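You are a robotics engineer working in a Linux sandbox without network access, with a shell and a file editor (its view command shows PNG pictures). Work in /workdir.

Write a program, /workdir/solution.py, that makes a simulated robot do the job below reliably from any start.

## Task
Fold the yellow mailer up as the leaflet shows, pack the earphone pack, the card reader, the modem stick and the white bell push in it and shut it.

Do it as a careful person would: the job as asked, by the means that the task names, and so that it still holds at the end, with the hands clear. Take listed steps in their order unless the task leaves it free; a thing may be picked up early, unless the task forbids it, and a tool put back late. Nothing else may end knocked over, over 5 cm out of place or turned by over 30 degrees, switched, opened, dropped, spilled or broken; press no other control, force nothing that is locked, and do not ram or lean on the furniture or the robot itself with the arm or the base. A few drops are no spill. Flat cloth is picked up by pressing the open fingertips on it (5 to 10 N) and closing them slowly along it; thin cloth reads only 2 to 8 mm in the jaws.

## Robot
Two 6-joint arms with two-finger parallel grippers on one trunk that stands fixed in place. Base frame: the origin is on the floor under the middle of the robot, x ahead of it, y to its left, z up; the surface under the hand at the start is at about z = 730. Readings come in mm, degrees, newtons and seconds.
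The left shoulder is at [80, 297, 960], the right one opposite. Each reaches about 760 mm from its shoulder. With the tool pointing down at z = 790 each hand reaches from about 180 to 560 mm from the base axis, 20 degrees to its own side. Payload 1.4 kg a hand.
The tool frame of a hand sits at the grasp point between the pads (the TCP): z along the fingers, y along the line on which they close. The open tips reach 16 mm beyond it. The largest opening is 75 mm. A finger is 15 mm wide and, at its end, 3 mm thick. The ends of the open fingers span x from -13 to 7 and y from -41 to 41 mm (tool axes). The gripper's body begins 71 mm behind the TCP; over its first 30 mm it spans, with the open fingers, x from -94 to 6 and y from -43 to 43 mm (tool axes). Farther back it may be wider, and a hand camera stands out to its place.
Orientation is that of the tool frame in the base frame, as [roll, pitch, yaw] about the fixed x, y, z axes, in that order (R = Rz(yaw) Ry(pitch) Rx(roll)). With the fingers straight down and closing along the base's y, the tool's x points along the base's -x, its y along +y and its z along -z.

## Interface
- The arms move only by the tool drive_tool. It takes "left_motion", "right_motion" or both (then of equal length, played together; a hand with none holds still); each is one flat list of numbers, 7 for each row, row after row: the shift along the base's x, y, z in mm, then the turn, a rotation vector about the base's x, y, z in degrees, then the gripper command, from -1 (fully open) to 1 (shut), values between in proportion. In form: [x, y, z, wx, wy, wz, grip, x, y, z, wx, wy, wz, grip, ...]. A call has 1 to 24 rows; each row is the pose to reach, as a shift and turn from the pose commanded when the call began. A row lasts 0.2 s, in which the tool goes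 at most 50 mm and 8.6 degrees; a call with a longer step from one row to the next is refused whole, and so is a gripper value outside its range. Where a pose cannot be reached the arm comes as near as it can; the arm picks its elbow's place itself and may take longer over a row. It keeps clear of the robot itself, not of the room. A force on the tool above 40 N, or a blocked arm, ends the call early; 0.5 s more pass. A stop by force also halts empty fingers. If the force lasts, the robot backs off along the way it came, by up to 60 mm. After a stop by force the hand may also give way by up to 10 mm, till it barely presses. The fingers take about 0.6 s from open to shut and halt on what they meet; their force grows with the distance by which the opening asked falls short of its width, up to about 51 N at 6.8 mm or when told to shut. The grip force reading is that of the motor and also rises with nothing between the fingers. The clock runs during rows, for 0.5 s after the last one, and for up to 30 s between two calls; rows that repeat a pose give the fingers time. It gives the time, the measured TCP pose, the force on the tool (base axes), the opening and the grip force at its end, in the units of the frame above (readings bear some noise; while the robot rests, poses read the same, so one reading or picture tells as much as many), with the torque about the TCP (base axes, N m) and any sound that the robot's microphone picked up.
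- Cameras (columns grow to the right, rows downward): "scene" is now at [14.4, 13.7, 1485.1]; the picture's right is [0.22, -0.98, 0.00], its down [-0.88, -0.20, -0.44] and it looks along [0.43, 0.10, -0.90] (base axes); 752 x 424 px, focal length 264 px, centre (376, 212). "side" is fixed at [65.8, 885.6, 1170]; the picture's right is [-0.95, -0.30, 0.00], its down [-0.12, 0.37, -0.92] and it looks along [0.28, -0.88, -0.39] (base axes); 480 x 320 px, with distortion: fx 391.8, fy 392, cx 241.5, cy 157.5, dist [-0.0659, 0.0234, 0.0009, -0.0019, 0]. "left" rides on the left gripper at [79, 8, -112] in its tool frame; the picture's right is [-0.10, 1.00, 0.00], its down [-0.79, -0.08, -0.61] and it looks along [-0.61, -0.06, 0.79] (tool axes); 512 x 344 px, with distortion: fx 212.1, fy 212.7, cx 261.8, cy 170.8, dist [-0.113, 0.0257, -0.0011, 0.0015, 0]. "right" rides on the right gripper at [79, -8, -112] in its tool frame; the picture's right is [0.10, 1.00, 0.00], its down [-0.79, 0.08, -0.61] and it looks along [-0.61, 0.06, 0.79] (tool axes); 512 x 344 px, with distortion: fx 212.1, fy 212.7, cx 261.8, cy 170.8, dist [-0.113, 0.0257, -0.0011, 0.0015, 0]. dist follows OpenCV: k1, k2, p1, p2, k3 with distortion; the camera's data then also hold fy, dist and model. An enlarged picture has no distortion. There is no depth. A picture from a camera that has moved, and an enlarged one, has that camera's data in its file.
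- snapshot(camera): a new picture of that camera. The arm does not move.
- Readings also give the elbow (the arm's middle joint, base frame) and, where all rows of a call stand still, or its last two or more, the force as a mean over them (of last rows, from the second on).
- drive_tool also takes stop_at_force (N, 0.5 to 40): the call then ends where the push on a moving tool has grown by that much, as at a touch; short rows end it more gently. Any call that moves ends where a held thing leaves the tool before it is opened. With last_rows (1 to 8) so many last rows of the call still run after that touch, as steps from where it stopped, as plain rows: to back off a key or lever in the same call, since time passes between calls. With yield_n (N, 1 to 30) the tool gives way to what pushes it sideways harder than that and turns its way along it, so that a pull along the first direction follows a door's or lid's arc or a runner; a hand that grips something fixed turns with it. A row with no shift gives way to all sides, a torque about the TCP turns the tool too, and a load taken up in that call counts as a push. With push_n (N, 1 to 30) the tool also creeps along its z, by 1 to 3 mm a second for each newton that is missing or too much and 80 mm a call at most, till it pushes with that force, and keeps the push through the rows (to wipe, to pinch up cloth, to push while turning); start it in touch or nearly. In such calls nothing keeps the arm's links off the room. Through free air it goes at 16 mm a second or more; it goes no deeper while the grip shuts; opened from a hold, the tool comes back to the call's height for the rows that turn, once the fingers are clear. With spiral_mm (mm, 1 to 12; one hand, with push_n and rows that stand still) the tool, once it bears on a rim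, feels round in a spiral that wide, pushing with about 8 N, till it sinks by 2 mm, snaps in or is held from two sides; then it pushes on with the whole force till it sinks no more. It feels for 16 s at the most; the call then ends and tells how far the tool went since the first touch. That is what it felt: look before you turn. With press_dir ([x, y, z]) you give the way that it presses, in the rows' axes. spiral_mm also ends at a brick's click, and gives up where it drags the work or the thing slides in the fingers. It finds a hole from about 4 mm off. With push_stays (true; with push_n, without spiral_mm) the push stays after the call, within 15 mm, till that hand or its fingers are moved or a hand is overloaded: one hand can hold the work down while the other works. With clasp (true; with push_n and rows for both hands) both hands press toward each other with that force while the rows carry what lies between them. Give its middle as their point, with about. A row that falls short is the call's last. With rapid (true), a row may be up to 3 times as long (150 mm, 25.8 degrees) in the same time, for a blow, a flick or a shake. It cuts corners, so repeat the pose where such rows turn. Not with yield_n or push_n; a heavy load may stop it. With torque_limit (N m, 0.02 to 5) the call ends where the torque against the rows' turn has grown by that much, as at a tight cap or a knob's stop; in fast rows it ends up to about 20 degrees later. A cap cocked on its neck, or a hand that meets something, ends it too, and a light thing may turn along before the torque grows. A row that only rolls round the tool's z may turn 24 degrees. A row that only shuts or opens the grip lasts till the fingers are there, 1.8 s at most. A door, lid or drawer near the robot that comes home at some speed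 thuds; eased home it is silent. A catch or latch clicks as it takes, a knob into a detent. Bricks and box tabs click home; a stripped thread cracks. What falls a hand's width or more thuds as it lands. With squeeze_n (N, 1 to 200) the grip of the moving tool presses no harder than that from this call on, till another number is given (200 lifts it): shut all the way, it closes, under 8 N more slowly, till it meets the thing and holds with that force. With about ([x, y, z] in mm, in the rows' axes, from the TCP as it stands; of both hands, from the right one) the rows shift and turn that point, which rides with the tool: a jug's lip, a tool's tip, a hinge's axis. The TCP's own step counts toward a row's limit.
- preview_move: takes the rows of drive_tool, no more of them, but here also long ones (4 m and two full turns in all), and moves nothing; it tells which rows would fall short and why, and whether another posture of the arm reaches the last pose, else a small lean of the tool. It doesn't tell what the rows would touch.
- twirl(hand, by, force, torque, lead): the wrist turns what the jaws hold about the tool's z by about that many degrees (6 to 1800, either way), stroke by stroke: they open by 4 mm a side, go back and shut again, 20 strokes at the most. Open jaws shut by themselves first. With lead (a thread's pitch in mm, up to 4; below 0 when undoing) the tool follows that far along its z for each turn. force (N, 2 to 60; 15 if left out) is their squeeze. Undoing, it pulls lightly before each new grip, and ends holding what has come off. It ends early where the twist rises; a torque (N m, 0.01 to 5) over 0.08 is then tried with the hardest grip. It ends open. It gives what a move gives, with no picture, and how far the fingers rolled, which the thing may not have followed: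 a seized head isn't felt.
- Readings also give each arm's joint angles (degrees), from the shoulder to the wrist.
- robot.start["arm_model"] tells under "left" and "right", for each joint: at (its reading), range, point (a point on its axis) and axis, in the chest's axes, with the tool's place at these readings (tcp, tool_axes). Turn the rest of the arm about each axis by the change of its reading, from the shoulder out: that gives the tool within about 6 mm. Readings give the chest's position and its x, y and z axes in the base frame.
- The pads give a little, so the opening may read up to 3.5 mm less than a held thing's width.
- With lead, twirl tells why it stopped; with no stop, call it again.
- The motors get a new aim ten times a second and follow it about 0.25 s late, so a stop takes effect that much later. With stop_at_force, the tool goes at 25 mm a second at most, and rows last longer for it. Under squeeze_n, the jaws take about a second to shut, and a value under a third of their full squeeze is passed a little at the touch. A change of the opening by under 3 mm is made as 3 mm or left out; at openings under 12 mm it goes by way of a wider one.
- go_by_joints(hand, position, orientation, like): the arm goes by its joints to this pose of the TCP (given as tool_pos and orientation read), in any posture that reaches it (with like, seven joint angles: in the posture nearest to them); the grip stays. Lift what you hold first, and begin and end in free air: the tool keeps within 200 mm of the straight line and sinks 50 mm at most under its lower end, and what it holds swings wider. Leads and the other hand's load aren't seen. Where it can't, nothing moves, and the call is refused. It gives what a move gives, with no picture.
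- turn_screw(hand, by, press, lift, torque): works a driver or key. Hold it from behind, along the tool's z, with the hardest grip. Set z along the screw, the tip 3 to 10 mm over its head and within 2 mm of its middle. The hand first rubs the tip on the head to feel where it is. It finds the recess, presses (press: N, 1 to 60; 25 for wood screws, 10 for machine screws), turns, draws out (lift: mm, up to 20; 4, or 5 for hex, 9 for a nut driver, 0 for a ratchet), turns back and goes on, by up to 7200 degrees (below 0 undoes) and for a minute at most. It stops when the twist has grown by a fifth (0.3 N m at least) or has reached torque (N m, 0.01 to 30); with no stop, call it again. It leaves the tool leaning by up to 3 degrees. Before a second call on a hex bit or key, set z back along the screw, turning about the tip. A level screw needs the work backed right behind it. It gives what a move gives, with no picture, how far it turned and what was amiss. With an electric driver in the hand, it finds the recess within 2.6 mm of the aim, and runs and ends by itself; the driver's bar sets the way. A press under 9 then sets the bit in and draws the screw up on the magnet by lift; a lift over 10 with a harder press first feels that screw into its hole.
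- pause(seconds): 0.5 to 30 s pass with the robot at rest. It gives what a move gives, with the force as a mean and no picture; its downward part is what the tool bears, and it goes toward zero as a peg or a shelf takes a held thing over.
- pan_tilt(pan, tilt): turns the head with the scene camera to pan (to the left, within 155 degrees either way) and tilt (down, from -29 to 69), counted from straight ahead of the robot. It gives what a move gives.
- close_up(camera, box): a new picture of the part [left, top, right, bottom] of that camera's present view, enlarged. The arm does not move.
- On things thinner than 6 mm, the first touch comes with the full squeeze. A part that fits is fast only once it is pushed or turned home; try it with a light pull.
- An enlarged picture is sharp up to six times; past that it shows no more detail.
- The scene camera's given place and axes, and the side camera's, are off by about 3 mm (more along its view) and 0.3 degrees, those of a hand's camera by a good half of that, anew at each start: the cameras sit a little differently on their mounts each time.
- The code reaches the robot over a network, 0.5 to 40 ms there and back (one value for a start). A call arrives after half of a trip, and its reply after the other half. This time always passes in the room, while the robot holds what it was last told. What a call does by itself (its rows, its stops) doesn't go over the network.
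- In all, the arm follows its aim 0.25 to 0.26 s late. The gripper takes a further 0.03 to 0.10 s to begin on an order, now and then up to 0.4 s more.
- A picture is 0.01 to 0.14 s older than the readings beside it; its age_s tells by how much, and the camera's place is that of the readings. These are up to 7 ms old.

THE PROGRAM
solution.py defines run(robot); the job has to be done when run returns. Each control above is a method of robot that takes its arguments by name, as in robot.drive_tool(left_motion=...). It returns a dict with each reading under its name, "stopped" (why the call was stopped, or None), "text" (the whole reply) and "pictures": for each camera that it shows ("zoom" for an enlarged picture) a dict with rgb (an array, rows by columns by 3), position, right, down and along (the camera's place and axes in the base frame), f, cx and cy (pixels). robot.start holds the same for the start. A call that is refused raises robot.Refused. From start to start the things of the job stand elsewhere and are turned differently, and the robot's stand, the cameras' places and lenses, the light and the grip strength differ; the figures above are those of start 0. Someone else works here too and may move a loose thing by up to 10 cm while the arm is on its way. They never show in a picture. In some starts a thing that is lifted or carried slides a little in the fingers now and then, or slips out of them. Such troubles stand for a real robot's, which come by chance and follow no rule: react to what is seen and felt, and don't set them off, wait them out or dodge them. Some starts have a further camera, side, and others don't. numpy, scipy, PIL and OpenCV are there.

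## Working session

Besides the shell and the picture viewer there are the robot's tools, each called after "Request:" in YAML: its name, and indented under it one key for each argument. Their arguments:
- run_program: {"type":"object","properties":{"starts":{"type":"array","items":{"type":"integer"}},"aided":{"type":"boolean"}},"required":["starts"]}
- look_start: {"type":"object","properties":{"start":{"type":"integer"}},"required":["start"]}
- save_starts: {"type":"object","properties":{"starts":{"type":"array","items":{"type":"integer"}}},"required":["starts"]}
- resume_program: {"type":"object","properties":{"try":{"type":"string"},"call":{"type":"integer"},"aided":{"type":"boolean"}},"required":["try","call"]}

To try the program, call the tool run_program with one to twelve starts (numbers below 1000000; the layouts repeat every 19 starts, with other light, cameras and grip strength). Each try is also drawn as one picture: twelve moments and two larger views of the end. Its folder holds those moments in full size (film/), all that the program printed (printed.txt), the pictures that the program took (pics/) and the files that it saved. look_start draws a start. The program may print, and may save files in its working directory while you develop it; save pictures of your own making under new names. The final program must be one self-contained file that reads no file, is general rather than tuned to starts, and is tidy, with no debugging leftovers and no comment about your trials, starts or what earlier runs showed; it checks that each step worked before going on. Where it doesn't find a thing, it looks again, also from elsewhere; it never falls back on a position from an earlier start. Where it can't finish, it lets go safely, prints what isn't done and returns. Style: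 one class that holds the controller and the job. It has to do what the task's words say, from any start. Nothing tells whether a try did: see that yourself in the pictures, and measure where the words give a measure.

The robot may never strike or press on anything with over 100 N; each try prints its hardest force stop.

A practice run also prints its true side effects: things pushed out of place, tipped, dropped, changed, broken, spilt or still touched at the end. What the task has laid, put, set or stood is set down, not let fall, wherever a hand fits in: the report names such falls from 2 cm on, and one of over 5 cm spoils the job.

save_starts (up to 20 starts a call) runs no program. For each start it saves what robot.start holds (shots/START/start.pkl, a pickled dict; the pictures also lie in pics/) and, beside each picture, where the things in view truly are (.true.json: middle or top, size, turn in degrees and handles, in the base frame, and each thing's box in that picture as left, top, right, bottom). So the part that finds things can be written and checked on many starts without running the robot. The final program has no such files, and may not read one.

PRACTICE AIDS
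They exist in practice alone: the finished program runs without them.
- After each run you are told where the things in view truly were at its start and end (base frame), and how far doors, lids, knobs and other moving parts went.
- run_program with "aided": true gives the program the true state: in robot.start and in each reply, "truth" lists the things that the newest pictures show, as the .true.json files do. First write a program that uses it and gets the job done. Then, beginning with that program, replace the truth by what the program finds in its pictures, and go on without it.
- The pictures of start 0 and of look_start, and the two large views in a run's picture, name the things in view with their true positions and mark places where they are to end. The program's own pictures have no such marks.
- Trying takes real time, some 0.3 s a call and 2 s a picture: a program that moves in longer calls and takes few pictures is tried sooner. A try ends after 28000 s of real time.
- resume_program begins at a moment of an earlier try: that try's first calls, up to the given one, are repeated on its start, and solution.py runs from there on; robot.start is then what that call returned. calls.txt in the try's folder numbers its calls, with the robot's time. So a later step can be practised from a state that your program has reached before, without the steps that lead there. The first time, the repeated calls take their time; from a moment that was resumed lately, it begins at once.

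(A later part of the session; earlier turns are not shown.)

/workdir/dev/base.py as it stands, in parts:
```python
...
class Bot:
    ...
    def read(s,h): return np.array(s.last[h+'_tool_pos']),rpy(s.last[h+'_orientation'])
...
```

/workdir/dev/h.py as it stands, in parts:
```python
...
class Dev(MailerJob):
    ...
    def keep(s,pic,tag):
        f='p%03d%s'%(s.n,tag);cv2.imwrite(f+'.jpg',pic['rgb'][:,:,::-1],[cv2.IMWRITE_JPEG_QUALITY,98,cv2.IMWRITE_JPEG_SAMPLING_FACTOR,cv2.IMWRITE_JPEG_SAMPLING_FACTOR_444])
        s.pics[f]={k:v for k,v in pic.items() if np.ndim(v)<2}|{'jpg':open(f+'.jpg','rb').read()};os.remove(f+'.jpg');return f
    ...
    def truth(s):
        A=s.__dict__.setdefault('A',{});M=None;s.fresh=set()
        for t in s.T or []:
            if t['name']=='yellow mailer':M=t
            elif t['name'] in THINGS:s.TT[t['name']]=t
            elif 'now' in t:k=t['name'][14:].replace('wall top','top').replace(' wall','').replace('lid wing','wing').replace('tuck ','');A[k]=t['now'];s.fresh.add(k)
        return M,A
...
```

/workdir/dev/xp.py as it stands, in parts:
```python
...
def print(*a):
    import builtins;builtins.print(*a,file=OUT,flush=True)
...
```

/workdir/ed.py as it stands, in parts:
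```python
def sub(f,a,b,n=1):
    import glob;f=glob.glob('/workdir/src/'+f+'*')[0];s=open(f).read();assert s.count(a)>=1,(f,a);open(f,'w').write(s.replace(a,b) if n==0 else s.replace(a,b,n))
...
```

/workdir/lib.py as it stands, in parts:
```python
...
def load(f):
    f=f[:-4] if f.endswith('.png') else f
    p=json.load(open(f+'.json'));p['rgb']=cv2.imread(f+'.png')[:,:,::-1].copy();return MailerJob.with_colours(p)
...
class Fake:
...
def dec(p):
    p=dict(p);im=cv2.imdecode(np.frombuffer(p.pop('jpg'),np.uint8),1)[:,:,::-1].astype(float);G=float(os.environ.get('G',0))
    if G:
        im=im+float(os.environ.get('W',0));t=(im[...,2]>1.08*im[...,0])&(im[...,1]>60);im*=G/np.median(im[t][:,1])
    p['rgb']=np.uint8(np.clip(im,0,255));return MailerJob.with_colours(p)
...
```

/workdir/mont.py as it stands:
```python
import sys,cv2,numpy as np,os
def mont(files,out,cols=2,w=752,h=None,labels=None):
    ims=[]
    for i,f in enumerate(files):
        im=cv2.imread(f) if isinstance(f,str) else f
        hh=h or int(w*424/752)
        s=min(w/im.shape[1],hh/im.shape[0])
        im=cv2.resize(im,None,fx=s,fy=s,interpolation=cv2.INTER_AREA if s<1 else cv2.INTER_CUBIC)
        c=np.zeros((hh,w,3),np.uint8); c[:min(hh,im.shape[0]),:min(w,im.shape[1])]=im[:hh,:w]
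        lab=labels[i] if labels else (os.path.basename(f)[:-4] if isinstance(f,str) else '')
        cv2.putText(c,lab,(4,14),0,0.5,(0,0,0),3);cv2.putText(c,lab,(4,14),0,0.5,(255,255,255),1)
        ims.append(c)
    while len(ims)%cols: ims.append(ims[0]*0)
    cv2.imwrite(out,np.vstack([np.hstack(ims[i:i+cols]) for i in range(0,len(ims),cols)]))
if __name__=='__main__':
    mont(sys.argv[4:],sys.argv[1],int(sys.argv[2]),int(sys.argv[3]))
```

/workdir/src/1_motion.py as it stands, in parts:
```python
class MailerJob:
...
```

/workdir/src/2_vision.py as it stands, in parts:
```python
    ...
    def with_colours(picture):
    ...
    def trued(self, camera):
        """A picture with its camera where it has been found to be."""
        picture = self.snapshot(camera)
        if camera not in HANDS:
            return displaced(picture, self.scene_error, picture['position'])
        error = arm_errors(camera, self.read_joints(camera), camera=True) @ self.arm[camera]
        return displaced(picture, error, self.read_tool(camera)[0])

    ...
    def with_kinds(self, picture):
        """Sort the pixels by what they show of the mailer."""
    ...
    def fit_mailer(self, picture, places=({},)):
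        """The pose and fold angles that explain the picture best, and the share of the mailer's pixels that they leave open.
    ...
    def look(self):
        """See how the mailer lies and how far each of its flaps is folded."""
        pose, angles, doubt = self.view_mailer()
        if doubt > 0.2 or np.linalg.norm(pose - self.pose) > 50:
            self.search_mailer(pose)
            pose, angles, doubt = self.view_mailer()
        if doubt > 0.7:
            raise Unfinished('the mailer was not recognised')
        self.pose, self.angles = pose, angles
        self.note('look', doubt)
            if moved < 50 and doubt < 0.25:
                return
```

```bash
cd /workdir && cat src/7_shut.py src/8_run.py; cat dev/h.py; cat dev/e1.py; cat mk.sh final.sh; diff -r old/src090 src
```

```text
    # ------------------------------------------------------------------ the lid

    def hold_box(self, hand):
        holding = self.aim(hand, (-61.5, 45, 39), (-90, 0, 42))
        self.pinch(hand, holding)
        self.move({hand: holding._replace(force=-12 * Z)}, speed=0.5)

    def fold_wing(self, hand):
        """Fold a wing in. The lid leans forward under the push, and the crease with it."""
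        self.hold_box(OTHER[hand])
        self.angles[f'{hand} wing'] = 96
        keys = [(-35, 44, -90, 0, 60), (45, 44, -90, 0, 60), (90, 37, -75, 0, 60), (125, 36, -58, 0, 60), (179, 40, -35, 0, 65)]
        self.crease(hand, wing_fold(max(self.angles['lid'] + 2, 8), 54), keys, 4)
        self.unpinch(OTHER[hand])

    def fold_flap(self):
        """Bend the tuck flap over in a pinch as far as the wrist goes, and on from there with the upper finger."""
        def pinched(angle, push):
            return self.aim(LEFT, on_flap(fold, angle, 35, -CARD / 2)[0], (-90, -lid - angle, 35), force=(push / 6, 0, -push))

        def pushed(angle, opening, push):
            tilt = np.interp(angle, [100, 130], [-82, -65])
            return self.aim(LEFT, on_flap(fold, angle, 36)[0], (-90, tilt, 35), opening, 1, (push / 8, 0, -push))

        lid, flap = self.angles['lid'], self.angles['flap']
        fold = flap_fold(lid, 22)
        self.hold_box(RIGHT)
        self.pinch(LEFT, pinched(flap, 0))
        self.angles['flap'] = 68
        self.move({LEFT: [pinched(angle, 4 + angle / 20) for angle in np.linspace(flap, 82 - lid, 4)]}, speed=0.6)
        self.st(LEFT, 'bent')
        for key in [(90, 0, 9), (100, 13, 8), (112, 20, 7.5)] + [(120, 26, push) for push in np.arange(7, 13, 0.6)]:
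            self.move({LEFT: pushed(*key)}, speed=0.5, wait=2)
            self.st(LEFT, 'over %.1f' % key[2], 1)
            if self.tip(LEFT, 1)[2] < 173:
                break
        self.call('pause', seconds=5)
        if self.tip(LEFT, 1)[2] > 150:
            path = [pushed(angle, 34, push) for angle, push in ((115, 6), (95, 3), (75, 0), (55, 0))]
        else:
            path = [self.aim(LEFT, (-35, 45, height), (-90, -65, 35), 26) for height in (self.tip(LEFT)[2], 190)]
        self.move({LEFT: path}, speed=0.6)
        self.move({LEFT: [self.backed_off(self.aims[LEFT], 45), self.aim(LEFT, (-20, 120, 240), (-90, 0, 40), FULL)]})
        self.unpinch(RIGHT)

    def astride(self, lid, flap, down, force=(0, 0, 0), play=0):
        """The jaws over the flap's crease: one fingertip on the flap, the other this far down the lid."""
        far, near = on_flap(lid_fold(45), lid, 119 - down)[0], on_flap(flap_fold(lid, 45), flap, 42)[0]
        ahead, _, up = far - near
        middle = (near + far) / 2 + 5.6 * np.cross(unit(far - near), Y)
        return self.aim(LEFT, middle, (-90, np.degrees(np.arctan2(-up, ahead)), 60), np.hypot(ahead, up) + play, force=force)

    def on_lid(self, lid, tilt, lean, opening, push):
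        aim = self.standing_on(self.aim(LEFT, on_flap(lid_fold(45), lid, 87)[0], (-90, tilt, lean)))
        return aim._replace(opening=opening, shift=opening / 2, force=-push * Z)

    def lower_lid(self, lid, flap):
        """Squeeze the flap under and bring the lid down until the flap is behind the front wall."""
        aim = self.astride(lid, flap, 25, play=20)
        self.move({LEFT: self.raised(self.backed_off(aim, 70), 40)}, speed=2)
        self.move({LEFT: [self.backed_off(aim, 30), aim]})
        for key in ((lid, flap + 5, 25, (0, 0, -3)), (lid + 3, 95, 28, (-0.5, 0, -5)), (lid + 6, 115, 32, (-1.4, 0, -5)),
                    (25, 115, 32, (0, 0, -5)), (42, 115, 32, (1, 0, -4.5)), (56, 116, 32, (1, 0, -4)), (67, 116, 32, (1, 0, -4))):
            if key[0] >= lid:
                self.move({LEFT: self.astride(*key)}, speed=0.5, wait=2)
                self.st(LEFT, 'roll%d' % key[0])

    def tuck(self):
        lid, flap = self.angles['lid'], self.angles['flap']
        self.angles.update(lid=90, flap=90)
        if lid < 72:
            self.lower_lid(lid, flap)
        else:
            self.move({LEFT: [self.above(self.on_lid(70, -18, 52, 54, 0), distance) for distance in (110, 20)]}, speed=2)
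        for key in ((74, -18, 52, 54, 3.5), (82, 0, 45, 58, 5), (90, 10, 40, 58, 8), (90, 10, 40, 58, 14)):
            self.move({LEFT: self.on_lid(*key)}, speed=0.4, wait=2)
        self.st(LEFT, 'shut', 1)
        self.let_go(LEFT)

    def shut(self):
        self.place_box(SHUTTING_POSE)
        for hand in HANDS:
            self.until(lambda: self.angles[f'{hand} wing'] > 87, lambda: self.fold_wing(hand), f'folding the {hand} wing', 4)
        self.mark('wings')
        self.until(lambda: self.angles['flap'] > 58, self.fold_flap, 'folding the tuck flap')
        self.mark('flap')
        self.until(lambda: self.angles['lid'] > 84, self.tuck, 'tucking in the lid')

    # ------------------------------------------------------------------ the job

    def prepare(self):
        self.adrift.update(HANDS)
        self.park(*HANDS)
        self.survey()
        self.measure_room()
        self.calibrate()
        self.park(*HANDS)

    def steps(self):
        return [('finding the mailer', self.prepare), ('making room', self.clear_table),
                ('the front and back walls', self.raise_walls), ('the ears', self.turn_in_ears),
                ('the side walls', self.raise_sides), ('packing', self.pack), ('shutting the lid', self.shut)]

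    def run(self):
        steps = self.steps()
        try:
            while steps:
                steps[0][1]()
                del steps[0]
        except Unfinished as trouble:
            with contextlib.suppress(Unfinished):
                self.clear_hands()
            print(f'Stopped: {trouble}. Not done: {", ".join(name for name, _ in steps)}.')
        else:
            print('The mailer is folded, packed and shut.')


def run(robot):
    MailerJob(robot).run()

# ======================= dev harness =======================
ab=lambda k:''.join(w[0] for w in k.split()[:-1])+k.split()[-1][:2]
import os,pickle,builtins,time,traceback,base64
np.set_printoptions(precision=1,suppress=True,linewidth=200)
RESUME=None
class Dev(MailerJob):
    KEEP=('pose','angles','scene_error','arm','aims','ordered','joints','slack')
    MORE=('off','A','adrift','clicks','loose_tabs','seated','room','laid_in','TT')
    def __init__(s,robot):
        s.out=open('out.txt','w');s.pics={};s.TT={};s.n=0;s.log=[];s.marks={};s.T=robot.start.get('truth');s.t0=time.time()
        super().__init__(robot)
        if RESUME:
            d=pickle.loads(base64.b64decode(RESUME));s.n=d.pop('n');d['aims']={h:Aim(*a) for h,a in d['aims'].items()};d['things']={h:Sighting(*a) for h,a in d.get('things',{}).items()};s.__dict__.update(d)
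            s.ignored=cv2.imdecode(np.frombuffer(d['ign'],np.uint8),0) if d.get('ign') else np.zeros((424,752),np.uint8)
            s.scene=s.with_colours({**d['scene'],'rgb':np.zeros((424,752,3),np.uint8)})
    def p(s,*a): builtins.print(s.n,*a,file=s.out,flush=True)
    def keep(s,pic,tag):
        f='p%03d%s'%(s.n,tag);cv2.imwrite(f+'.jpg',pic['rgb'][:,:,::-1],[cv2.IMWRITE_JPEG_QUALITY,98,cv2.IMWRITE_JPEG_SAMPLING_FACTOR,cv2.IMWRITE_JPEG_SAMPLING_FACTOR_444])
        s.pics[f]={k:v for k,v in pic.items() if np.ndim(v)<2}|{'jpg':open(f+'.jpg','rb').read()};os.remove(f+'.jpg');return f
    def sg(s,n,g):
        if not g:return 'None'
        t=s.TT.get(n);return '%.2f(%d,%d,%d)%s'%(g.score,g.x,g.y,g.yaw,'S'*(g.size!=THINGS[n].size))+('e(%d,%d,%d)'%(g.x-t['centre'][0],g.y-t['centre'][1],(g.yaw-t['yaw']+90)%180-90) if t else '')
    def note(s,*a):
        if a[0]=='look':
            s.log[-1]['pic']=s.keep(a[1],'look');M,A=s.truth()
            e=' '.join('%s=%.0f/%.0f'%(ab(k),s.angles[k],A[k]) for k in sorted(s.fresh) if abs(s.angles[k]-A[k])>5 and not(k[-3:]in('top','ner') and A[k]>78))
            d=s.pose-[*M['centre'][:2],M['yaw']+90] if M else 0
            s.p('look',np.round(d).astype(int),'d%.2f'%a[2] if a[2]>.18 else '',s.tru(),'!!'+e if e else '')
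        elif a[0]=='seen':s.p('seen',a[1][0],s.sg(a[1],a[2]),s.sg(a[1],a[3]),np.round(a[4]),a[5])
        elif a[0]=='packed':
            g=s.things[a[1]];c=s.in_box(g)
            if s.boxed(g) and len(s.laid_in)<4 or a[1][0]=='e' and s.boxed(g):s.p('packed',a[1][0],s.sg(a[1],g),np.round([c[:,0].min(),c[:,0].max(),c[:,1].min(),c[:,1].max()]))
        else:s.log.append(dict(n=s.n,kind='note',a=a))
    def trued(s,c):
        p=super().trued(c);s.log[-1]['pic']=s.keep(p,c);return p
    def plan_view(s,c,around=None):
        s.close=around;r=super().plan_view(c,around);s.close=None;return r
    def enlarged(s,pts):
        p=super().enlarged(pts)
        if getattr(s,'close',0):s.log[-1]['pic']=s.keep(p,'close')
        return p
    def state(s):
        d={k:pickle.loads(pickle.dumps(getattr(s,k))) for k in s.KEEP+getattr(s,'MORE',()) if k!='aims' and hasattr(s,k)}
        d['aims']={h:tuple(a) for h,a in s.aims.items()};d['things']={h:tuple(a) for h,a in s.things.items()};d['n']=s.n;d['ign']=s.ignored is not None and cv2.imencode('.png',s.ignored)[1].tobytes()
        d['scene']=s.scene and {k:v for k,v in s.scene.items() if np.ndim(v)<2};return d
    def mark(s,name): s.marks[name]=s.state();s.p('==',name,'t=%.0f'%s.now['clock'],s.tru())
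    def call(s,control,**a):
        r=super().call(control,**a);s.n+=1
        if r.get('truth'):s.T=r['truth'];s.truth()
        s.log.append(dict(n=s.n,kind=control,camera=a.get('camera'),now={k:v for k,v in s.now.items() if k not in('pictures','text','truth','arm_model')},truth=r.get('truth'),pose=s.pose.copy(),angles=dict(s.angles),scene_error=s.scene_error.copy(),arm=dict(s.arm)))
        bad=[r[k] for k in r if 'out of reach' in k]
        if r.get('stopped') or bad:
            s.p('STOP',str(r['stopped'])[:85],str(bad)[:130])
        if r.get('heard'):s.p('HEARD',r['heard'])
        return r
    def truth(s):
        A=s.__dict__.setdefault('A',{});M=None;s.fresh=set()
        for t in s.T or []:
            if t['name']=='yellow mailer':M=t
            elif t['name'] in THINGS:s.TT[t['name']]=t
            elif 'now' in t:k=t['name'][14:].replace('wall top','top').replace(' wall','').replace('lid wing','wing').replace('tuck ','');A[k]=t['now'];s.fresh.add(k)
        return M,A
    def tru(s):
        M,A=s.truth()
        o=f"M{[int(c) for c in M['centre']]},{M['yaw']+90:.0f},t{M.get('tilt',0):.0f} " if M else ''
        return o+' '.join(''.join(w[0] for w in k.split()[:-1])+k.split()[-1][:2]+'=%.0f'%v for k,v in sorted(A.items()) if abs(v)>.7 and k in s.fresh and not any(w in k for w in getattr(s,'mute',())))
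    def st(s,h,tag='',f=0):
        if getattr(s,'peek',0):s.snapshot(h)
        s.p(tag,h[0],s.tip(h,f),'F',(rz(-s.pose[2])@s.now[h+'_contact_force']*[1,SIDE[h],1]).round().astype(int),'o%.0f'%s.now[h+'_opening'],s.tru())
    def cheat(s):
        s.over((60,0,50),330);M,A=s.truth()
        if not hasattr(s,'off'):s.off=s.pose-[*M['centre'][:2],M['yaw']+90]
        if M:s.pose=np.array([*M['centre'][:2],M['yaw']+90])+s.off
        s.angles.update(A);s.fresh=set(A);s.p('look',s.pose,s.tru())
    def W(s,pt): return rz(s.pose[2])@np.array(pt,float)+[*s.pose[:2],TABLE]
    def over(s,pt=(30,0,50),w=260): return s.enlarged(s.W(pt)+np.array([[0,w,0],[0,-w,0]]))
    def sidecam(s,pt=(0,0,60),w=200):
        if not hasattr(s,'sc'):s.sc=s.snapshot('side')
        c=project(s.sc,s.W(pt));a=w*s.sc['f']/((s.W(pt)-s.sc['position'])@s.sc['along']);h=np.array([a,a*2/3]);c=np.clip(c,h,[480,320]-h)
        s.call('close_up',camera='side',box=np.r_[c-h,c+h].round().astype(int).tolist())
    def save(s): pickle.dump(dict(log=s.log,marks=s.marks,pics=s.pics),open('log.pkl','wb'))
def run(robot):
    s=Dev(robot);globals()['print']=s.p
    try:
        if getattr(s,'loose',0):
            for h in HANDS:s.take_reading(h);s.rest_exactly(h)
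        experiment(s)
    except Unfinished as e: s.p('UNFINISHED',e)
    except Exception: s.p(traceback.format_exc()[-900:])
    s.p('end t=%.0f real=%.0f'%(s.now['clock'],time.time()-s.t0));s.save()
def tipcam(s,h,f,w=22):
    if not hasattr(s,'hc'):s.hc={}
    if h not in s.hc:s.hc[h]=(s.snapshot(h),s.read_tool(h))
    pic,(p,R)=s.hc[h];c=project(pic,p+R@[0,SIDE[h]*f*s.now[h+'_opening']/2,14])
    s.call('close_up',camera=h,box=np.r_[c-[w*1.5,w],c+[w*1.5,w]].round().astype(int).tolist())

def job(s,first=0,last=9):
    for i,(name,step) in list(enumerate(s.steps()))[first:last+1]:
        step();s.mark('s%d'%i)
def preview(s,h,aims):
    keep=(s.joints[h].copy(),s.slack[h].copy());p,R=s.ordered[h];rows=[]
    for a in aims:
        at,to=s.order(h,a);rows+=[float(v) for v in(*(at-p),*rotvec(to@R.T),1-2*a.opening/FULL)]
    s.joints[h],s.slack[h]=keep
    return s.robot.preview_move(**{h+'_motion':rows})['text']
def experiment(s):
    job(s,0,4)
#!/bin/bash
# mk.sh EXPERIMENT [RUN MARK]
cd /workdir; cat src/*.py dev/h.py dev/$1.py > solution.py
if [ -n "$2" ]; then python3 - $2 $3 $4 <<'P'
import sys,glob,pickle,base64
d=glob.glob('/workdir/runs/'+sys.argv[1]+'*')[0];m=pickle.load(open(d+'/log.pkl','rb'))['marks'][sys.argv[2]]
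if len(sys.argv)>3:m['n']=int(sys.argv[3]);m['loose']=1
open('/workdir/solution.py','a').write('RESUME=%r\n'%base64.b64encode(pickle.dumps(m)));print(d.split('/')[-1],m['n'])
P
fi
python3 -c "import solution"
#!/bin/bash
# builds the clean solution.py
cd /workdir; cat src/*.py | grep -vE '^\s*self\.(st|note|mark)\(' > solution.py; python3 -c "import solution"; wc -l solution.py
diff -r old/src090/0_head.py src/0_head.py
177,178c177,182
<     """For each panel the rotation and shift that take the flat blank's points to the base frame."""
<     frames = {'base': (rz(pose[2]), np.array([pose[0], pose[1], TABLE + CARD / 2]))}
---
>     """For each panel the rotation and shift that take the flat blank's points to the base frame.
> 
>     A mailer that has tipped over lies on its back wall; its pose is the one that it would tip back into.
>     """
>     turn, crease = rz(pose[2]) @ ry(angles['tipped'] * angles['back']), np.r_[PANELS['back'].hinge, 0]
>     frames = {'base': (turn, [pose[0], pose[1], TABLE + CARD / 2] + (rz(pose[2]) - turn) @ crease)}
diff -r old/src090/1_motion.py src/1_motion.py
6c6
<         self.angles = {name: 0.0 for name, panel in PANELS.items() if panel.parent}
---
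>         self.angles = {name: 0.0 for name, panel in PANELS.items() if panel.parent} | {'tipped': False}
diff -r old/src090/2_vision.py src/2_vision.py
169,170c169,170
<     def fit_mailer(self, picture):
<         """The pose and fold angles that explain the picture best, and the part of the mailer that is not seen there.
---
>     def fit_mailer(self, picture, places=({},)):
>         """The pose and fold angles that explain the picture best, and the share of the mailer's pixels that they leave open.
202,203c202,204
<         state = min((descend(expected | left | right, shifts, (24, 12, 6))
<                      for left, right in itertools.product(*guesses)), key=cost)
---
>         starts = sorted((expected | place for place in places), key=cost)[:12]
>         state = min((descend(start | left | right, shifts, (24, 12, 6))
>                      for start, left, right in itertools.product(starts, *guesses)), key=cost)
219c220,235
<         return pose, state, np.mean(picture['kinds'][drawing(picture, pose, state) == FACE] == BARE)
---
>         return pose, state, misfit(picture, pose, state) / max(np.sum(drawing(picture, pose, state) != BARE), 1)
> 
>     def view_mailer(self):
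>         corners = np.vstack([PANELS[name].outline @ turn[:, :2].T + shift
>                              for name, (turn, shift) in panel_frames(self.pose, self.angles).items()])
>         picture = self.enlarged(np.vstack([corners + 55 * (X + Y), corners - 55 * (X + Y)]))
>         return self.fit_mailer(self.with_kinds(picture))
> 
>     def search_mailer(self, likely):
>         """Find the mailer anywhere on the table, upright or tipped over."""
>         picture = self.with_kinds(self.enlarged(np.array([(x, y, TABLE) for x in (200, 800) for y in (-520, 520)])))
>         poses = [likely, *itertools.product(range(260, 561, 60), range(-300, 301, 60), range(-50, 51, 25))]
>         fits = [self.fit_mailer(picture, [{'x': x, 'y': y, 'yaw': yaw, 'tipped': tipped} for x, y, yaw in poses])
>                 for tipped in {False, self.angles['back'] > 45}]
>         self.pose, angles, _ = min(fits, key=lambda fit: misfit(picture, *fit[:2]))
>         self.angles['tipped'] = angles['tipped']
223,229c239,246
<         for margin in (55, 160, 55):
<             corners = np.vstack([PANELS[name].outline @ turn[:, :2].T + shift
<                                  for name, (turn, shift) in panel_frames(self.pose, self.angles).items()])
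<             picture = self.enlarged(np.vstack([corners + margin * (X + Y), corners - margin * (X + Y)]))
<             pose, self.angles, doubt = self.fit_mailer(self.with_kinds(picture))
<             moved, self.pose = np.linalg.norm(pose - self.pose), pose
<             self.note('look', picture, doubt)
---
>         pose, angles, doubt = self.view_mailer()
>         if doubt > 0.2 or np.linalg.norm(pose - self.pose) > 50:
>             self.search_mailer(pose)
>             pose, angles, doubt = self.view_mailer()
>         if doubt > 0.7:
>             raise Unfinished('the mailer was not recognised')
>         self.pose, self.angles = pose, angles
>         self.note('look', doubt)
```

```bash
cd /workdir && cat src/6_pack.py; cat ed.py; cat td.py lk.py tl.py lib.py
```

```text
    # ------------------------------------------------------------------ finding the four things

    def plan_view(self, name, around=None):
        """A camera's view from above: which cells are hidden, and which show bare table, the mailer or a thing's colour."""
        picture = self.enlarged(corners_of(around._replace(yaw=0, size=(260, 400, 0)))) if around else self.trued(name)
        seen, camera = self.from_above(picture, 'smooth', *PLAN, PLAN_HEIGHT) + 4, picture['position']
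        far = np.hypot(PLAN[0][:, None] - camera[0], PLAN[1] - camera[1]) > 200 + camera[2] - TABLE
        hidden = np.uint8(far | np.isnan(seen[..., 0]))
        if name == 'scene':
            cv2.fillConvexPoly(hidden, on_plan(camera, OWN_BODY), 1, shift=4)
            for hand in HANDS:
                at, turn, points, _ = chain(hand, self.read_joints(hand))
                parts = [np.vstack([end + LINK @ turn.T for end in points[i:i + 2]]) for i in (1, 2, 3)] + [at + GRIPPER @ turn.T]
                for part in parts:
                    cv2.fillConvexPoly(hidden, on_plan(camera, part), 1, shift=4)
        seen[hidden > 0] = np.nan
        red, green, blue = np.moveaxis(seen, 2, 0)
        red, green, blue = colours = np.moveaxis(seen / np.median(seen[(blue > 1.06 * red) & (green > 45)], 0), 2, 0)
        table = (np.abs(red / blue - 1) < 0.15) & (green > 0.55) & (green < 1.6)
        lit, share = (cv2.GaussianBlur(np.float32(np.where(table, layer, 0)), (0, 0), 10) + 0.01 for layer in (green, 1))
        red, green, blue = colours * share / lit
        bright = np.moveaxis(seen, 2, 0) > 250
        mailer = (blue < np.where(bright[1], 0.7, 0.55) * green) & (red < 2.1 * green) & (green > 0.45)
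        return {'camera': camera, 'hidden': cv2.dilate(hidden, np.ones((3, 3))) > 0, 'mailer': mailer,
                'bare': (green > 0.68) & (green < 1.3) & (red > 0.8 * blue) & (red < 1.25 * blue),
                'pale': np.nan_to_num(np.clip((red - 1) / 0.35, 0, 1)) * (blue > 0.7 * green),
                'earphone pack': (red < 0.82 * green) & (blue > 0.55 * green) & (green > 0.25),
                'card reader': red > np.where(blue > 0.7 * green, 1.7, 2.1) * green,
                'modem stick': np.maximum(red, green) < 0.57,
                'white bell push': (green > np.where(bright[0] & bright[1], 1.12, 1.28)) & ((blue > 1.1) | bright[2])}

    @staticmethod
    def spot(plan, name, least=0.5):
        """The patch of a thing's colour that has its outline, lying flat or on its side; None if there is none."""
        size, half, found = THINGS[name].size, 32, []
        closed = cv2.morphologyEx(plan[name].astype(np.uint8), cv2.MORPH_CLOSE, np.ones((5, 5)))
        cv2.drawContours(closed, cv2.findContours(closed, cv2.RETR_EXTERNAL, cv2.CHAIN_APPROX_SIMPLE)[0], -1, 1, -1)
        patches = cv2.morphologyEx(closed, cv2.MORPH_OPEN, np.ones((3, 3)))
        for outline in cv2.findContours(patches, cv2.RETR_LIST, cv2.CHAIN_APPROX_NONE)[0]:
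            hull, cut_off = cv2.convexHull(outline), plan['hidden'][outline[..., 1], outline[..., 0]].any()
            if cut_off or not 0.35 < cv2.contourArea(hull) * CELL ** 2 / size[0] / size[1] < 2.2:
                continue
            middle = np.clip((hull.min(0) + hull.max(0))[0] // 2, half + 8, np.array(closed.shape[::-1]) - half - 9)
            window = tuple(slice(at - half - 8, at + half + 9) for at in middle[::-1])
            patch = cv2.fillConvexPoly(np.zeros_like(closed), hull, 1)[window]
            around = cv2.dilate(patch, np.ones((27, 27))) > cv2.dilate(patch, np.ones((7, 7)))
            alone = np.mean((plan['bare'] | plan['mailer'])[window][around & ~plan['hidden'][window]])
            away = cv2.distanceTransform(1 - patch, cv2.DIST_L2, 5)
            seen = np.float32(np.maximum(1 - 0.7 * away, 1.3 * plan['pale'][window] - 1))
            x, y = PLAN[0][middle[1]], PLAN[1][middle[0]]
            for yaw, (lying, odds) in itertools.product(range(0, 180, 3), ((size, 1), ((size[0], size[2], size[1]), 0.85))):
                corners = corners_of(Sighting(0, x, y, yaw, lying))
                lit = corners[1::2] if name == 'white bell push' else corners
                shape = np.zeros((2 * half + 1,) * 2, np.float32)
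                cv2.fillConvexPoly(shape, on_plan(plan['camera'], lit) - np.int32(16 * (middle - half)), 1, shift=4)
                template = 2 * shape - cv2.dilate(shape, np.ones((9, 9)))
                _, match, _, (column, row) = cv2.minMaxLoc(cv2.matchTemplate(seen, template, cv2.TM_CCORR))
                score = odds * np.sqrt(alone) * match / np.abs(template).sum()
                found.append(Sighting(score, x + (row - 8) * CELL, y + (column - 8) * CELL, yaw, lying))
        return max((thing for thing in found if thing.score > least), default=None)

    def sightings(self, plan):
        """The things that a view shows. What lies within a better sighting is only a mark on that thing."""
        seen = {name: thing for name in THINGS if (thing := self.spot(plan, name))}
        return {name: thing for name, thing in seen.items()
                if not any(other.score > thing.score + 0.1 and overlap(thing._replace(size=(2, 2, 0)), other, 7, 7)
                           for other in seen.values())}

    def find(self, name):
        """Look for a thing where it was last, then all over the table from the head and, place after place, from the hands.

        What the head's wide view shows counts once a close view bears it out. In the box a glimpse will do, and
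        only a thing that was put in there may be out of sight.
        """
        last = self.things.get(name)
        for lookout in (None, ((300, 430, 150), (-90, 0, -20)), ((540, 400, 170), (-90, 0, -20)), ((310, 230, 170), (-60, 0, 0))):
            if lookout:
                self.move({hand: self.aim(hand, *lookout, FULL, pose=np.zeros(3)) for hand in HANDS}, speed=2, wait=1)
            for view in [('scene', last)] * bool(last and not lookout) + [('scene',), (LEFT,), (RIGHT,)]:
                seen = self.sightings(self.plan_view(*view))
                if view == ('scene',):
                    seen = self.sightings(self.plan_view('scene', seen[name])) if name in seen else {}
                self.things.update(seen)
                if name in seen:
                    if lookout:
                        self.park(*HANDS)
                    return seen[name]
        self.park(*HANDS)
        packed = last and self.packed_place(name)
        glimpse = packed and self.spot(self.plan_view('scene', packed), name, 0.25)
        if glimpse and self.boxed(glimpse):
            self.things[name] = glimpse
        elif name in self.laid_in:
            self.things[name] = packed
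        else:
            raise Unfinished(f'the {name} was not found')
        return self.things[name]

    # ------------------------------------------------------------------ moving and packing them

    def in_box(self, thing):
        """A thing's corners in the mailer's frame."""
        return (corners_of(thing) - [self.pose[0], self.pose[1], TABLE]) @ rz(self.pose[2])

    def boxed(self, thing):
        return self.side_stands(LEFT) and np.all(np.abs(self.in_box(thing).mean(0)[:2]) < (60, 90))

    def packed_place(self, name):
        return lying_at(self.things[name], self.pose, THINGS[name].place)

    def obstacles(self, name):
        """Points on the mailer, on the other things, on the robot's front and on the leaflet."""
        points = [corners_of(thing._replace(size=thing.size * np.array([part, 1, 1])))
                  for other, thing in self.things.items() if other != name for part in (1, 0.35)]
        for panel, (turn, shift) in panel_frames(self.pose, self.angles).items():
            edge = rim(PANELS[panel].outline, 12)[:, :2]
            points.append(np.vstack([edge, (edge + edge.mean(0)) / 2]) @ turn[:, :2].T + shift)
        for y, x in zip(PLAN[1][::10], self.room[::10]):
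            points.append([(x + 12 + height / 5, y, TABLE + height) for height in range(10, 250, 30)])
        points = np.vstack(points + list(itertools.product([170], range(-440, 441, 20), (800, 840, 880))))
        return points[points[:, 2] > TABLE + 2 * CARD]

    def grip_on(self, hand, thing, angles, opening):
        point = thing.x, thing.y * SIDE[hand], 3 + CARD * self.boxed(thing)
        return self.standing_on(self.aim(hand, point, angles, opening, pose=np.zeros(3)))

    def reaches(self, hand, aim):
        tip = np.array([-1, aim.shift, 16])
        joints = inverse(hand, aim.point, aim.rotation, tip, JOINT_HOME)
        at, turn = chain(hand, joints)[:2]
        spare = np.minimum(joints - JOINT_LOW, JOINT_HIGH - joints).min()
        if np.linalg.norm(at + turn @ tip - aim.point) + np.linalg.norm(rotvec(turn @ aim.rotation.T)) > 1 or spare < 2:
            return False
        error, (place, rotation) = arm_errors(hand, joints) @ self.arm[hand], self.ordered[hand]
        row = [*(at - error[:3] - 4 * X - place), *rotvec(rot(-error[3:]) @ turn @ rotation.T), 1 - 2 * aim.opening / FULL]
        return 'fall short' not in self.call('preview_move', **{hand + '_motion': [float(value) for value in row]})['text']

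    def best_grip(self, hand, name):
        """The hand's angles and opening for a grip across a thing that is in reach and clear of all else."""
        thing, points, grips = self.things[name], self.obstacles(name), []
        for turn, skew, tilt, lean, play in itertools.product(
                (0, 180), (0, 20, -20), (0, 14, -14), (12, 0, 27, -12, -24, 42), (30, 12)):
            angles = (SIDE[hand] * thing.yaw + turn + skew + 175) % 360 - 175, tilt, lean
            opening = min(THINGS[name].size[1] + play + 0.4 * abs(skew), FULL)
            cramped = max(0, 15 - clearance(self.grip_on(hand, thing, angles, opening), points))
            awkward = abs(angles[0] + 45) / 100 + abs(skew) / 9 + abs(tilt) / 4 + abs(lean - THINGS[name].lean) / 13
            failed = max(self.tried_grips.count((tilt, lean)) - 1, 0)
            grips.append((cramped + awkward + 6 * failed - play / 8, angles, opening))
        for _, angles, opening in sorted(grips):
            aim = self.grip_on(hand, thing, angles, opening)
            if angles[0] < 125 and all(self.reaches(hand, self.backed_off(aim, distance)) for distance in (0, 35, 70)):
                return angles, opening
        raise Unfinished(f'the {name} is out of reach')

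    def beside_mailer(self, hand, yaw, opening):
        return self.aim(hand, (370, 330, 130), (yaw, 0, 10), opening, pose=np.zeros(3))

    def holds_thing(self, hand):
        return self.aims[hand].opening == 0 and self.now[hand + '_opening'] > 10

    def come_over(self, hand, name):
        """Come over a thing and see from there where it is now. Returns the hand's angles and opening for the grip."""
        yaw = 0
        for _ in range(4):
            planned, (angles, opening) = self.things[name], self.best_grip(hand, name)
            over = self.backed_off(self.grip_on(hand, planned, angles, opening), 70)
            self.move({hand: [self.beside_mailer(hand, (yaw + angles[0]) / 2, opening), self.backed_off(over, 45)]}, speed=2)
            self.move({hand: over}, wait=1)
            thing = planned if self.boxed(planned) else self.spot(self.plan_view(hand), name, 0.35)
            self.note('seen', name, planned, thing, angles, opening)
            if not thing:
                break
            self.things[name], turn = thing, (thing.yaw - planned.yaw + 90) % 180 - 90
            yaw = angles[0] + SIDE[hand] * turn
            if np.hypot(thing.x - planned.x, thing.y - planned.y) < 22 and abs(turn) < 20:
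                return (yaw, *angles[1:]), opening
        raise Unfinished(f'the {name} is not under the hand')

    def take(self, hand, name):
        angles, opening = self.come_over(hand, name)
        thing = self.things[name]
        self.tried_grips.append(angles[1:])
        wide, shut = (self.grip_on(hand, thing, angles, width) for width in (opening, thing.size[1]))
        self.move({hand: self.backed_off(wide, thing.size[2] + 12)})
        self.settle(hand, within=2)
        force = self.aims[hand].force
        self.move({hand: wide._replace(force=force)}, speed=0.4)
        for wait in (8, 2, 2, 2, 2, 2):
            before = self.now[hand + '_opening']
            self.move({hand: shut._replace(opening=0, force=force)}, wait=wait, squeeze_n=12)
            if before - self.now[hand + '_opening'] < 1:
                break
        self.st(hand, 'gripped')
        if not self.holds_thing(hand):
            raise Unfinished(f'the fingers closed beside the {name}')
        self.tried_grips.clear()
        return angles

    def set_down(self, hand, way, over, down):
        """Lift the held thing, carry it over its place, lower it until it lies there and let go."""
        self.carrying, width = True, self.now[hand + '_opening']
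        for path, speed in (([self.backed_off(self.aims[hand], max(100 - self.tip(hand)[2], 5))], 1),
                            ([way, over], 1.5), ([self.backed_off(down, 26)], 0.8)):
            self.move({hand: [aim._replace(opening=0) for aim in path]}, speed=speed)
            if self.now[hand + '_opening'] < width - 4:
                self.carrying = False
                raise Unfinished('it has slipped in the fingers')
        self.settle(hand, within=2)
        self.move({hand: down._replace(opening=0, force=self.aims[hand].force - Z)}, speed=0.3, wait=1)
        self.st(hand, 'put', -1)
        self.carrying = False
        width = self.now[hand + '_opening']
        free = self.aims[hand]._replace(opening=width + 10, shift=np.sign(down.shift) * (width / 2 + 3))
        self.move({hand: free}, wait=4)
        self.move({hand: [self.backed_off(free, 25)._replace(force=free.force), over._replace(opening=free.opening)]},
                  squeeze_n=200)
        self.move({hand: way._replace(opening=FULL)}, speed=2)

    def transfer(self, name, pose, place, tilt):
        """Pick a thing up and set it down crosswise, with the foot of its near side at a place in the frame of a pose."""
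        hand = LEFT if self.things[name].y > 0 else RIGHT
        yaw, _, lean = self.take(hand, name)
        taken, way = self.aims[hand], self.beside_mailer(hand, (yaw - 90) / 2, 0)
        point = np.multiply(place, [1, SIDE[hand], 1]) + np.clip(self.tip(hand)[2], 3, 9) * Z
        lean = np.clip(lean, THINGS[name].lean - 3, THINGS[name].lean + 6) if point[1] > -30 else THINGS[name].lean
        down = self.aim(hand, point, (-90, tilt, lean), self.now[hand + '_opening'], -1, pose=pose)
        try:
            self.set_down(hand, way, self.backed_off(down, 108), down)
        except Unfinished:
            for _ in range(2):
                if self.holds_thing(hand):
                    with contextlib.suppress(Unfinished):
                        self.set_down(hand, way, self.backed_off(taken, 100), taken)
            raise
        self.things[name] = lying_at(self.things[name], pose, place)

    def clear_table(self):
        """Set aside the things that lie where the blank or the hands will have to go."""
        def off_zone(x, y):
            return -cv2.pointPolygonTest(zone, (float(x), float(y)), True)

        def set_aside():
            def cost(x, y):
                crowding = sum(max(0, 125 - np.hypot(x - other.x, y - other.y)) for other in others)
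                covered = 1 - bare[np.searchsorted(PLAN[0], x), np.searchsorted(PLAN[1], y)]
                return np.hypot(x - thing.x, y - thing.y) + 1500 * covered + 10 * crowding

            thing, others = self.things[name], [seen for other, seen in self.things.items() if other != name]
            bare = cv2.blur(np.float32(self.plan_view('scene')['bare']), (50, 40))
            spots = [(cost(x, y), x, y) for x in range(300, 561, 20) for y in np.sign(thing.y) * np.arange(240, 461, 20)
                     if off_zone(x, y) > 68]
            if not spots:
                raise Unfinished('there is no free place on the table')
            self.transfer(name, (*min(spots)[1:], 0), (-thing.size[1] / 2, 0, 0), 0)

        laid_out = self.lay_out_pose()
        straight = self.swing_pose(laid_out)
        swept = [blank_at(pose)[:, :2] for pose in (self.pose, laid_out, (straight[0], *0.75 * laid_out[1:]), straight)]
        zone = cv2.convexHull(np.float32(np.vstack(swept + [WORK_POSE[:2] + [(x, y) for x in (-50, 100) for y in (-280, 280)]])))
        for name in THINGS:
            self.find(name)
        for name in sorted(THINGS, key=lambda name: -abs(self.things[name].y)):
            self.until(lambda: off_zone(*self.find(name)[1:3]) > 45, set_aside, f'setting the {name} aside', 4)

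    def pack_thing(self, name):
        """Lay a thing in its place in the box. One that has slipped in there stays if it leaves room for the rest."""
        def step():
            self.place_box(SHUTTING_POSE)
            self.find(name)
            self.transfer(name, self.pose, (*thing.place, CARD), thing.tilt - max(self.angles['lid'], 4))
            self.laid_in.add(name)

        def packed():
            seen = self.find(name)
            if not self.boxed(seen):
                self.laid_in.discard(name)
            elif not any(overlap(seen, self.packed_place(other), 2, 5) for other in THINGS.keys() - self.laid_in - {name}):
                self.laid_in.add(name)
            self.note('packed', name)
            return name in self.laid_in

        thing = THINGS[name]
        try:
            self.until(packed, step, f'packing the {name}', 5)
        except Unfinished:
            if not self.boxed(self.find(name)):
                raise
            self.laid_in.add(name)

    def push_inward(self, name):
        """Slip a finger down between a thing and the side wall, and push the thing away from the wall."""
        def aim(height, opening, inward=0, push=0):
            return self.aim(hand, (np.clip(x + 4, 2, 30), 95.5 - inward, height), (0, 0, 38), opening, force=(0, push, -1))

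        x, y, _ = self.in_box(self.things[name]).mean(0)
        hand = LEFT if y > 0 else RIGHT
        self.pinch(hand, aim(36, 0))
        self.move({hand: [aim(36, 16, -5, 1), aim(11, 16, -5, 1)]}, speed=0.3, wait=2)
        self.st(hand, 'beside', -1)
        self.move({hand: [aim(12, 22, 7), aim(12, 30, 10)]}, speed=0.15, wait=3)
        self.st(hand, 'nudged', -1)
        self.move({hand: [aim(14, 22, 2), aim(45, 22), aim(110, 30)]}, speed=0.7)

    def pack(self):
        """Pack the things one by one, and see at the end that each is still in and leaves room for the lid's wings."""
        def clear_of_wings():
            x, y, _ = self.in_box(self.find(name)).T
            return np.all((np.abs(y) < 76) | (x > 10))

        for name in 2 * list(THINGS):
            self.pack_thing(name)
        for name in THINGS:
            with contextlib.suppress(Unfinished):
                self.until(clear_of_wings, lambda: self.push_inward(name), f'moving the {name} off the wall')
def sub(f,a,b,n=1):
    import glob;f=glob.glob('/workdir/src/'+f+'*')[0];s=open(f).read();assert s.count(a)>=1,(f,a);open(f,'w').write(s.replace(a,b) if n==0 else s.replace(a,b,n))
def cut(f,a,b,new):
    import glob;f=glob.glob('/workdir/src/'+f+'*')[0];s=open(f).read();i=s.index(a);j=s.index(b,i) if b else len(s);open(f,'w').write(s[:i]+new+s[j:])
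# doubt statistics from the logged fits
exec(open('/workdir/lib.py').read())
from multiprocessing import Pool
cv2.setNumThreads(0)
def one(d):
    P=pickle.load(open(d+'/log.pkl','rb'));L=[e for e in P['log'] if e['kind']!='note'];m=list(P['marks'].values())[0]
    s=MailerJob(Fake());s.ignored=cv2.imdecode(np.frombuffer(m['ign'],np.uint8),0);s.scene=s.with_colours({**m['scene'],'rgb':np.zeros((424,752,3),np.uint8)});s.scene_error=m['scene_error'];R=[]
    for e,n in zip(L,L[1:]):
        if 'look' in e.get('pic',''):
            p=s.with_kinds(dec(P['pics'][e['pic']]));dr=drawing(p,n['pose'],n['angles']);k=p['kinds']
            R.append((d[5:],e['n'],np.mean(k[dr==FACE]==BARE),np.mean(dr[k==FACE]==BARE),misfit(p,n['pose'],n['angles'])/np.sum(dr!=BARE)))
    return R
R=sum(Pool(2).map(one,sorted(sum([glob.glob('runs/'+k+'*') for k in sys.argv[1:]],[]))),[])
G=[r for r in R if not(r[0]=='091_start303' and r[1]>312)]
for i in (2,3,4):
    print(i,np.percentile([r[i] for r in G],[50,90,99,100]).round(3).tolist(),[(r[0],r[1],round(r[i],3)) for r in sorted(G,key=lambda r:-r[i])[:4]])
print([(r[1],*np.round(r[2:],2).tolist()) for r in R if r not in G])
exec(open('/workdir/lib.py').read())
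ab=lambda k:''.join(w[0] for w in k.split()[:-1])+k.split()[-1][:2]
def looks(run):
    D=pickle.load(open(rundir(run)+'/log.pkl','rb'));return [e for e in D['log'] if 'look' in e.get('pic','')]
def refit(run,e,prior=None):
    s=MailerJob(Fake());m=pickle.load(open(rundir(run)+'/log.pkl','rb'))['marks']['s0'];s.pose=m['pose'];s.scene_error=m['scene_error']
    s.scene=load([f for f in sorted(glob.glob(rundir(run)+'/pics/00*_scene.png'))][1]);s.ignore_decoys();p=s.with_kinds(ownpic(run,e['pic']));s.pose=e['pose'].copy();s.angles=dict(e['angles'])|(prior or {})
    return p,*s.fit_mailer(p)
if __name__=='__main__':
    rows=[]
    for a in sys.argv[1:]:
        run,n,*pr=a.split(':');e=[e for e in looks(run) if e['n']==int(n)][0];p,pose,A,c=refit(run,e,eval('dict(%s)'%pr[0]) if pr else None)
        print(a,pose,'%.2f'%c,' '.join('%s=%.0f'%(ab(k),v) for k,v in A.items() if abs(v-90)>3 and v))
        lab=drawing(p,pose,A);im=p['rgb'].copy();im[lab==3]=(255,0,255)
        rows.append(np.hstack([im[:,130:-130],np.uint8([[0,0,0],[150,150,150],[255,0,0],[0,255,0],[0,0,255]])[p['kinds']][:,130:-130]]))
    cv2.imwrite('v/a.png',np.vstack(rows)[:,:,::-1])
exec(open('/workdir/lk.py').read().split('if __name__')[0])
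def key(t):return t['name'][14:].replace('wall top','top').replace(' wall','').replace('lid wing','wing').replace('tuck ','')
def one(a):
    run,e=a;p,pose,A,c=refit(run,e);M=[t for t in e['truth'] if t['name']=='yellow mailer']
    if not M:return
    T={key(t):t['now'] for t in e['truth'] if 'now' in t};d=pose-[*M[0]['centre'][:2],M[0]['yaw']+90]
    return run,e['n'],d,{k:(A[k],v) for k,v in T.items() if not(k[-3:]in('top','ner') and v>78)},c
from multiprocessing import Pool
cv2.setNumThreads(0)
for run in sys.argv[1:]:
    R=[r for r in Pool(2).map(one,[(run,e) for e in looks(run)]) if r];D=np.array([r[2] for r in R])
    print(run,len(R),'pose',D.mean(0),D.std(0),'max doubt %.2f'%max(r[4] for r in R),' '.join('%d:%s=%.0f/%.0f'%(r[1],ab(k),*v) for r in R for k,v in r[3].items() if abs(v[0]-v[1])>7 and 'ear' not in k))
import glob,os,sys,json,pickle
exec(''.join(open(f).read() for f in sorted(glob.glob('/workdir/src/*.py'))))
np.set_printoptions(precision=1,suppress=True,linewidth=200)
from mont import mont
def load(f):
    f=f[:-4] if f.endswith('.png') else f
    p=json.load(open(f+'.json'));p['rgb']=cv2.imread(f+'.png')[:,:,::-1].copy();return MailerJob.with_colours(p)
def rundir(k): return sorted(glob.glob('/workdir/runs/*'))[-1] if k=='-' else glob.glob('/workdir/runs/'+k+'*')[0]
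def runlog(k):
    d=rundir(k);L=pickle.load(open(d+'/log.pkl','rb'))['log']
    fs=[f for f in sorted(glob.glob(d+'/pics/*.png')) if not os.path.basename(f).startswith('000')]
    fs.sort(key=lambda f:int(os.path.basename(f).split('_')[0]))
    for e,f in zip([e for e in L if e['kind'] in('snapshot','close_up')],fs):e['file']=f
    return L
class Fake:
    def __init__(s,k=6): s.start=pickle.load(open(f'/workdir/shots/{k}/start.pkl','rb'))
def ownpic(run,name):
    d=pickle.load(open(rundir(run)+'/log.pkl','rb'))['pics'];p=dict(d[[k for k in d if name in k][0]])
    p['rgb']=cv2.imdecode(np.frombuffer(p.pop('jpg'),np.uint8),1)[:,:,::-1].copy();return MailerJob.with_colours(p)

def dec(p):
    p=dict(p);im=cv2.imdecode(np.frombuffer(p.pop('jpg'),np.uint8),1)[:,:,::-1].astype(float);G=float(os.environ.get('G',0))
    if G:
        im=im+float(os.environ.get('W',0));t=(im[...,2]>1.08*im[...,0])&(im[...,1]>60);im*=G/np.median(im[t][:,1])
    p['rgb']=np.uint8(np.clip(im,0,255));return MailerJob.with_colours(p)
def ownpic(run,name):
    d=pickle.load(open(rundir(run)+'/log.pkl','rb'))['pics'];return dec(d[[k for k in d if name in k][0]])
```

```bash
cd /workdir && python3 - <<'P'
from ed import *
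sub('2',"""            if moved < 50 and doubt < 0.25:
                return
""","")
s=open('dev/h.py').read()
s=s.replace("s.log[-1]['pic']=s.keep(a[1],'look');M,A=s.truth()","s.log[-1]['pic']=s.keep(s.lastpic,'look');M,A=s.truth()")
s=s.replace("'d%.2f'%a[2] if a[2]>.18 else ''","'d%.2f'%a[1] if a[1]>.1 else '','TIPPED'*bool(s.angles['tipped'])")
s=s.replace("    def trued(s,c):","    def with_kinds(s,p): s.lastpic=p;return super().with_kinds(p)\n    def trued(s,c):")
s=s.replace("s.__dict__.update(d)\n","s.__dict__.update(d);s.angles.setdefault('tipped',False)\n")
open('dev/h.py','w').write(s)
P
tail -15 src/2_vision.py; ls runs | tail -40; nproc
```

```text
        fits = [self.fit_mailer(picture, [{'x': x, 'y': y, 'yaw': yaw, 'tipped': tipped} for x, y, yaw in poses])
                for tipped in {False, self.angles['back'] > 45}]
        self.pose, angles, _ = min(fits, key=lambda fit: misfit(picture, *fit[:2]))
        self.angles['tipped'] = angles['tipped']

    def look(self):
        """See how the mailer lies and how far each of its flaps is folded."""
        pose, angles, doubt = self.view_mailer()
        if doubt > 0.2 or np.linalg.norm(pose - self.pose) > 50:
            self.search_mailer(pose)
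            pose, angles, doubt = self.view_mailer()
        if doubt > 0.7:
            raise Unfinished('the mailer was not recognised')
        self.pose, self.angles = pose, angles
        self.note('look', doubt)
082_start217
082_start218
082_start235
083_start214
083_start235
084_start235
085_start214
085_start235
085_start71
085_start75
086_start200
086_start204
086_start208
086_start212
086_start218
086_start62
086_start64
086_start65
086_start68
086_start71
086_start76
086_start93
087_start62
088_start200
088_start54
088_start65
088_start76
089_start54
090_start300
090_start301
090_start302
090_start303
090_start304
090_start305
090_start306
090_start307
090_start308
090_start309
091_start303
091_start306
2
```

```bash
cd /workdir && python3 - <<'P'
from ed import *
sub('1',"{'tipped': False}","{'tipped': 0}")
sub('2',"for tipped in {False, self.angles['back'] > 45}]","for tipped in ((0, 1) if self.angles['back'] > 45 else (0,))]")
s=open('dev/h.py').read().replace("setdefault('tipped',False)","setdefault('tipped',0)");open('dev/h.py','w').write(s)
P
cat > td.py <<'P'
# doubt statistics from refits of the logged looks
exec(open('/workdir/lib.py').read())
from multiprocessing import Pool
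import time
cv2.setNumThreads(0)
def one(d):
    P=pickle.load(open(d+'/log.pkl','rb'));L=[e for e in P['log'] if e['kind']!='note'];m=list(P['marks'].values())[0]
    s=MailerJob(Fake());s.ignored=cv2.imdecode(np.frombuffer(m['ign'],np.uint8),0);s.scene=s.with_colours({**m['scene'],'rgb':np.zeros((424,752,3),np.uint8)});s.scene_error=m['scene_error'];R=[]
    for e in L:
        if 'look' in e.get('pic',''):
            p=s.with_kinds(dec(P['pics'][e['pic']]));s.pose=e['pose'];s.angles={'tipped':0}|e['angles'];t=time.time();pose,A,c=s.fit_mailer(p)
            R.append((d[5:],e['n'],c,np.linalg.norm(pose-s.pose),time.time()-t))
    return R
R=sum(Pool(2).map(one,sorted(sum([glob.glob('runs/'+k+'*') for k in sys.argv[1:]],[]))),[])
pickle.dump(R,open('td.pkl','wb'))
G=[r for r in R if not(r[0]=='091_start303' and r[1]>312)]
print(len(G))
for i in (2,3,4):
    print(i,np.percentile([r[i] for r in G],[50,90,99,100]).round(3).tolist(),[(r[0],r[1],round(r[i],3)) for r in sorted(G,key=lambda r:-r[i])[:6]])
print([(r[1],*np.round(r[2:4],2).tolist()) for r in R if r not in G])
P
time timeout 550 python3 td.py 086 091
```

```text
266
2 [0.038, 0.194, 0.25, 0.256] [('086_start68', 577, np.float64(0.256)), ('086_start212', 527, np.float64(0.252)), ('086_start208', 539, np.float64(0.251)), ('086_start71', 563, np.float64(0.25)), ('086_start64', 645, np.float64(0.25)), ('086_start76', 502, np.float64(0.249))]
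3 [1.146, 9.665, 40.769, 50.016] [('086_start62', 111, np.float64(50.016)), ('086_start68', 98, np.float64(43.738)), ('091_start303', 110, np.float64(42.562)), ('086_start64', 122, np.float64(39.803)), ('086_start76', 78, np.float64(27.573)), ('086_start68', 108, np.float64(25.992))]
4 [1.153, 1.478, 1.586, 1.611] [('086_start64', 601, 1.611), ('086_start218', 456, 1.598), ('086_start64', 645, 1.598), ('086_start64', 568, 1.58), ('086_start64', 544, 1.564), ('086_start218', 482, 1.56)]
[(318, 0.25, 200.95), (319, 0.32, 3.2), (328, 0.36, 113.39), (329, 0.32, 31.12), (340, 0.28, 60.87), (341, 0.31, 1.5), (350, 0.37, 38.55), (356, 0.36, 4.13), (367, 0.36, 1.41), (378, 0.36, 0.71), (389, 0.36, 0.0), (395, 0.35, 1.15), (406, 0.36, 1.8), (417, 0.36, 0.0), (428, 0.36, 0.71), (434, 0.36, 1.8), (445, 0.36, 1.0), (456, 0.36, 1.0), (467, 0.36, 0.0), (473, 0.36, 1.5)]
real	3m5.029s
user	5m36.733s
sys	0m0.430s
```

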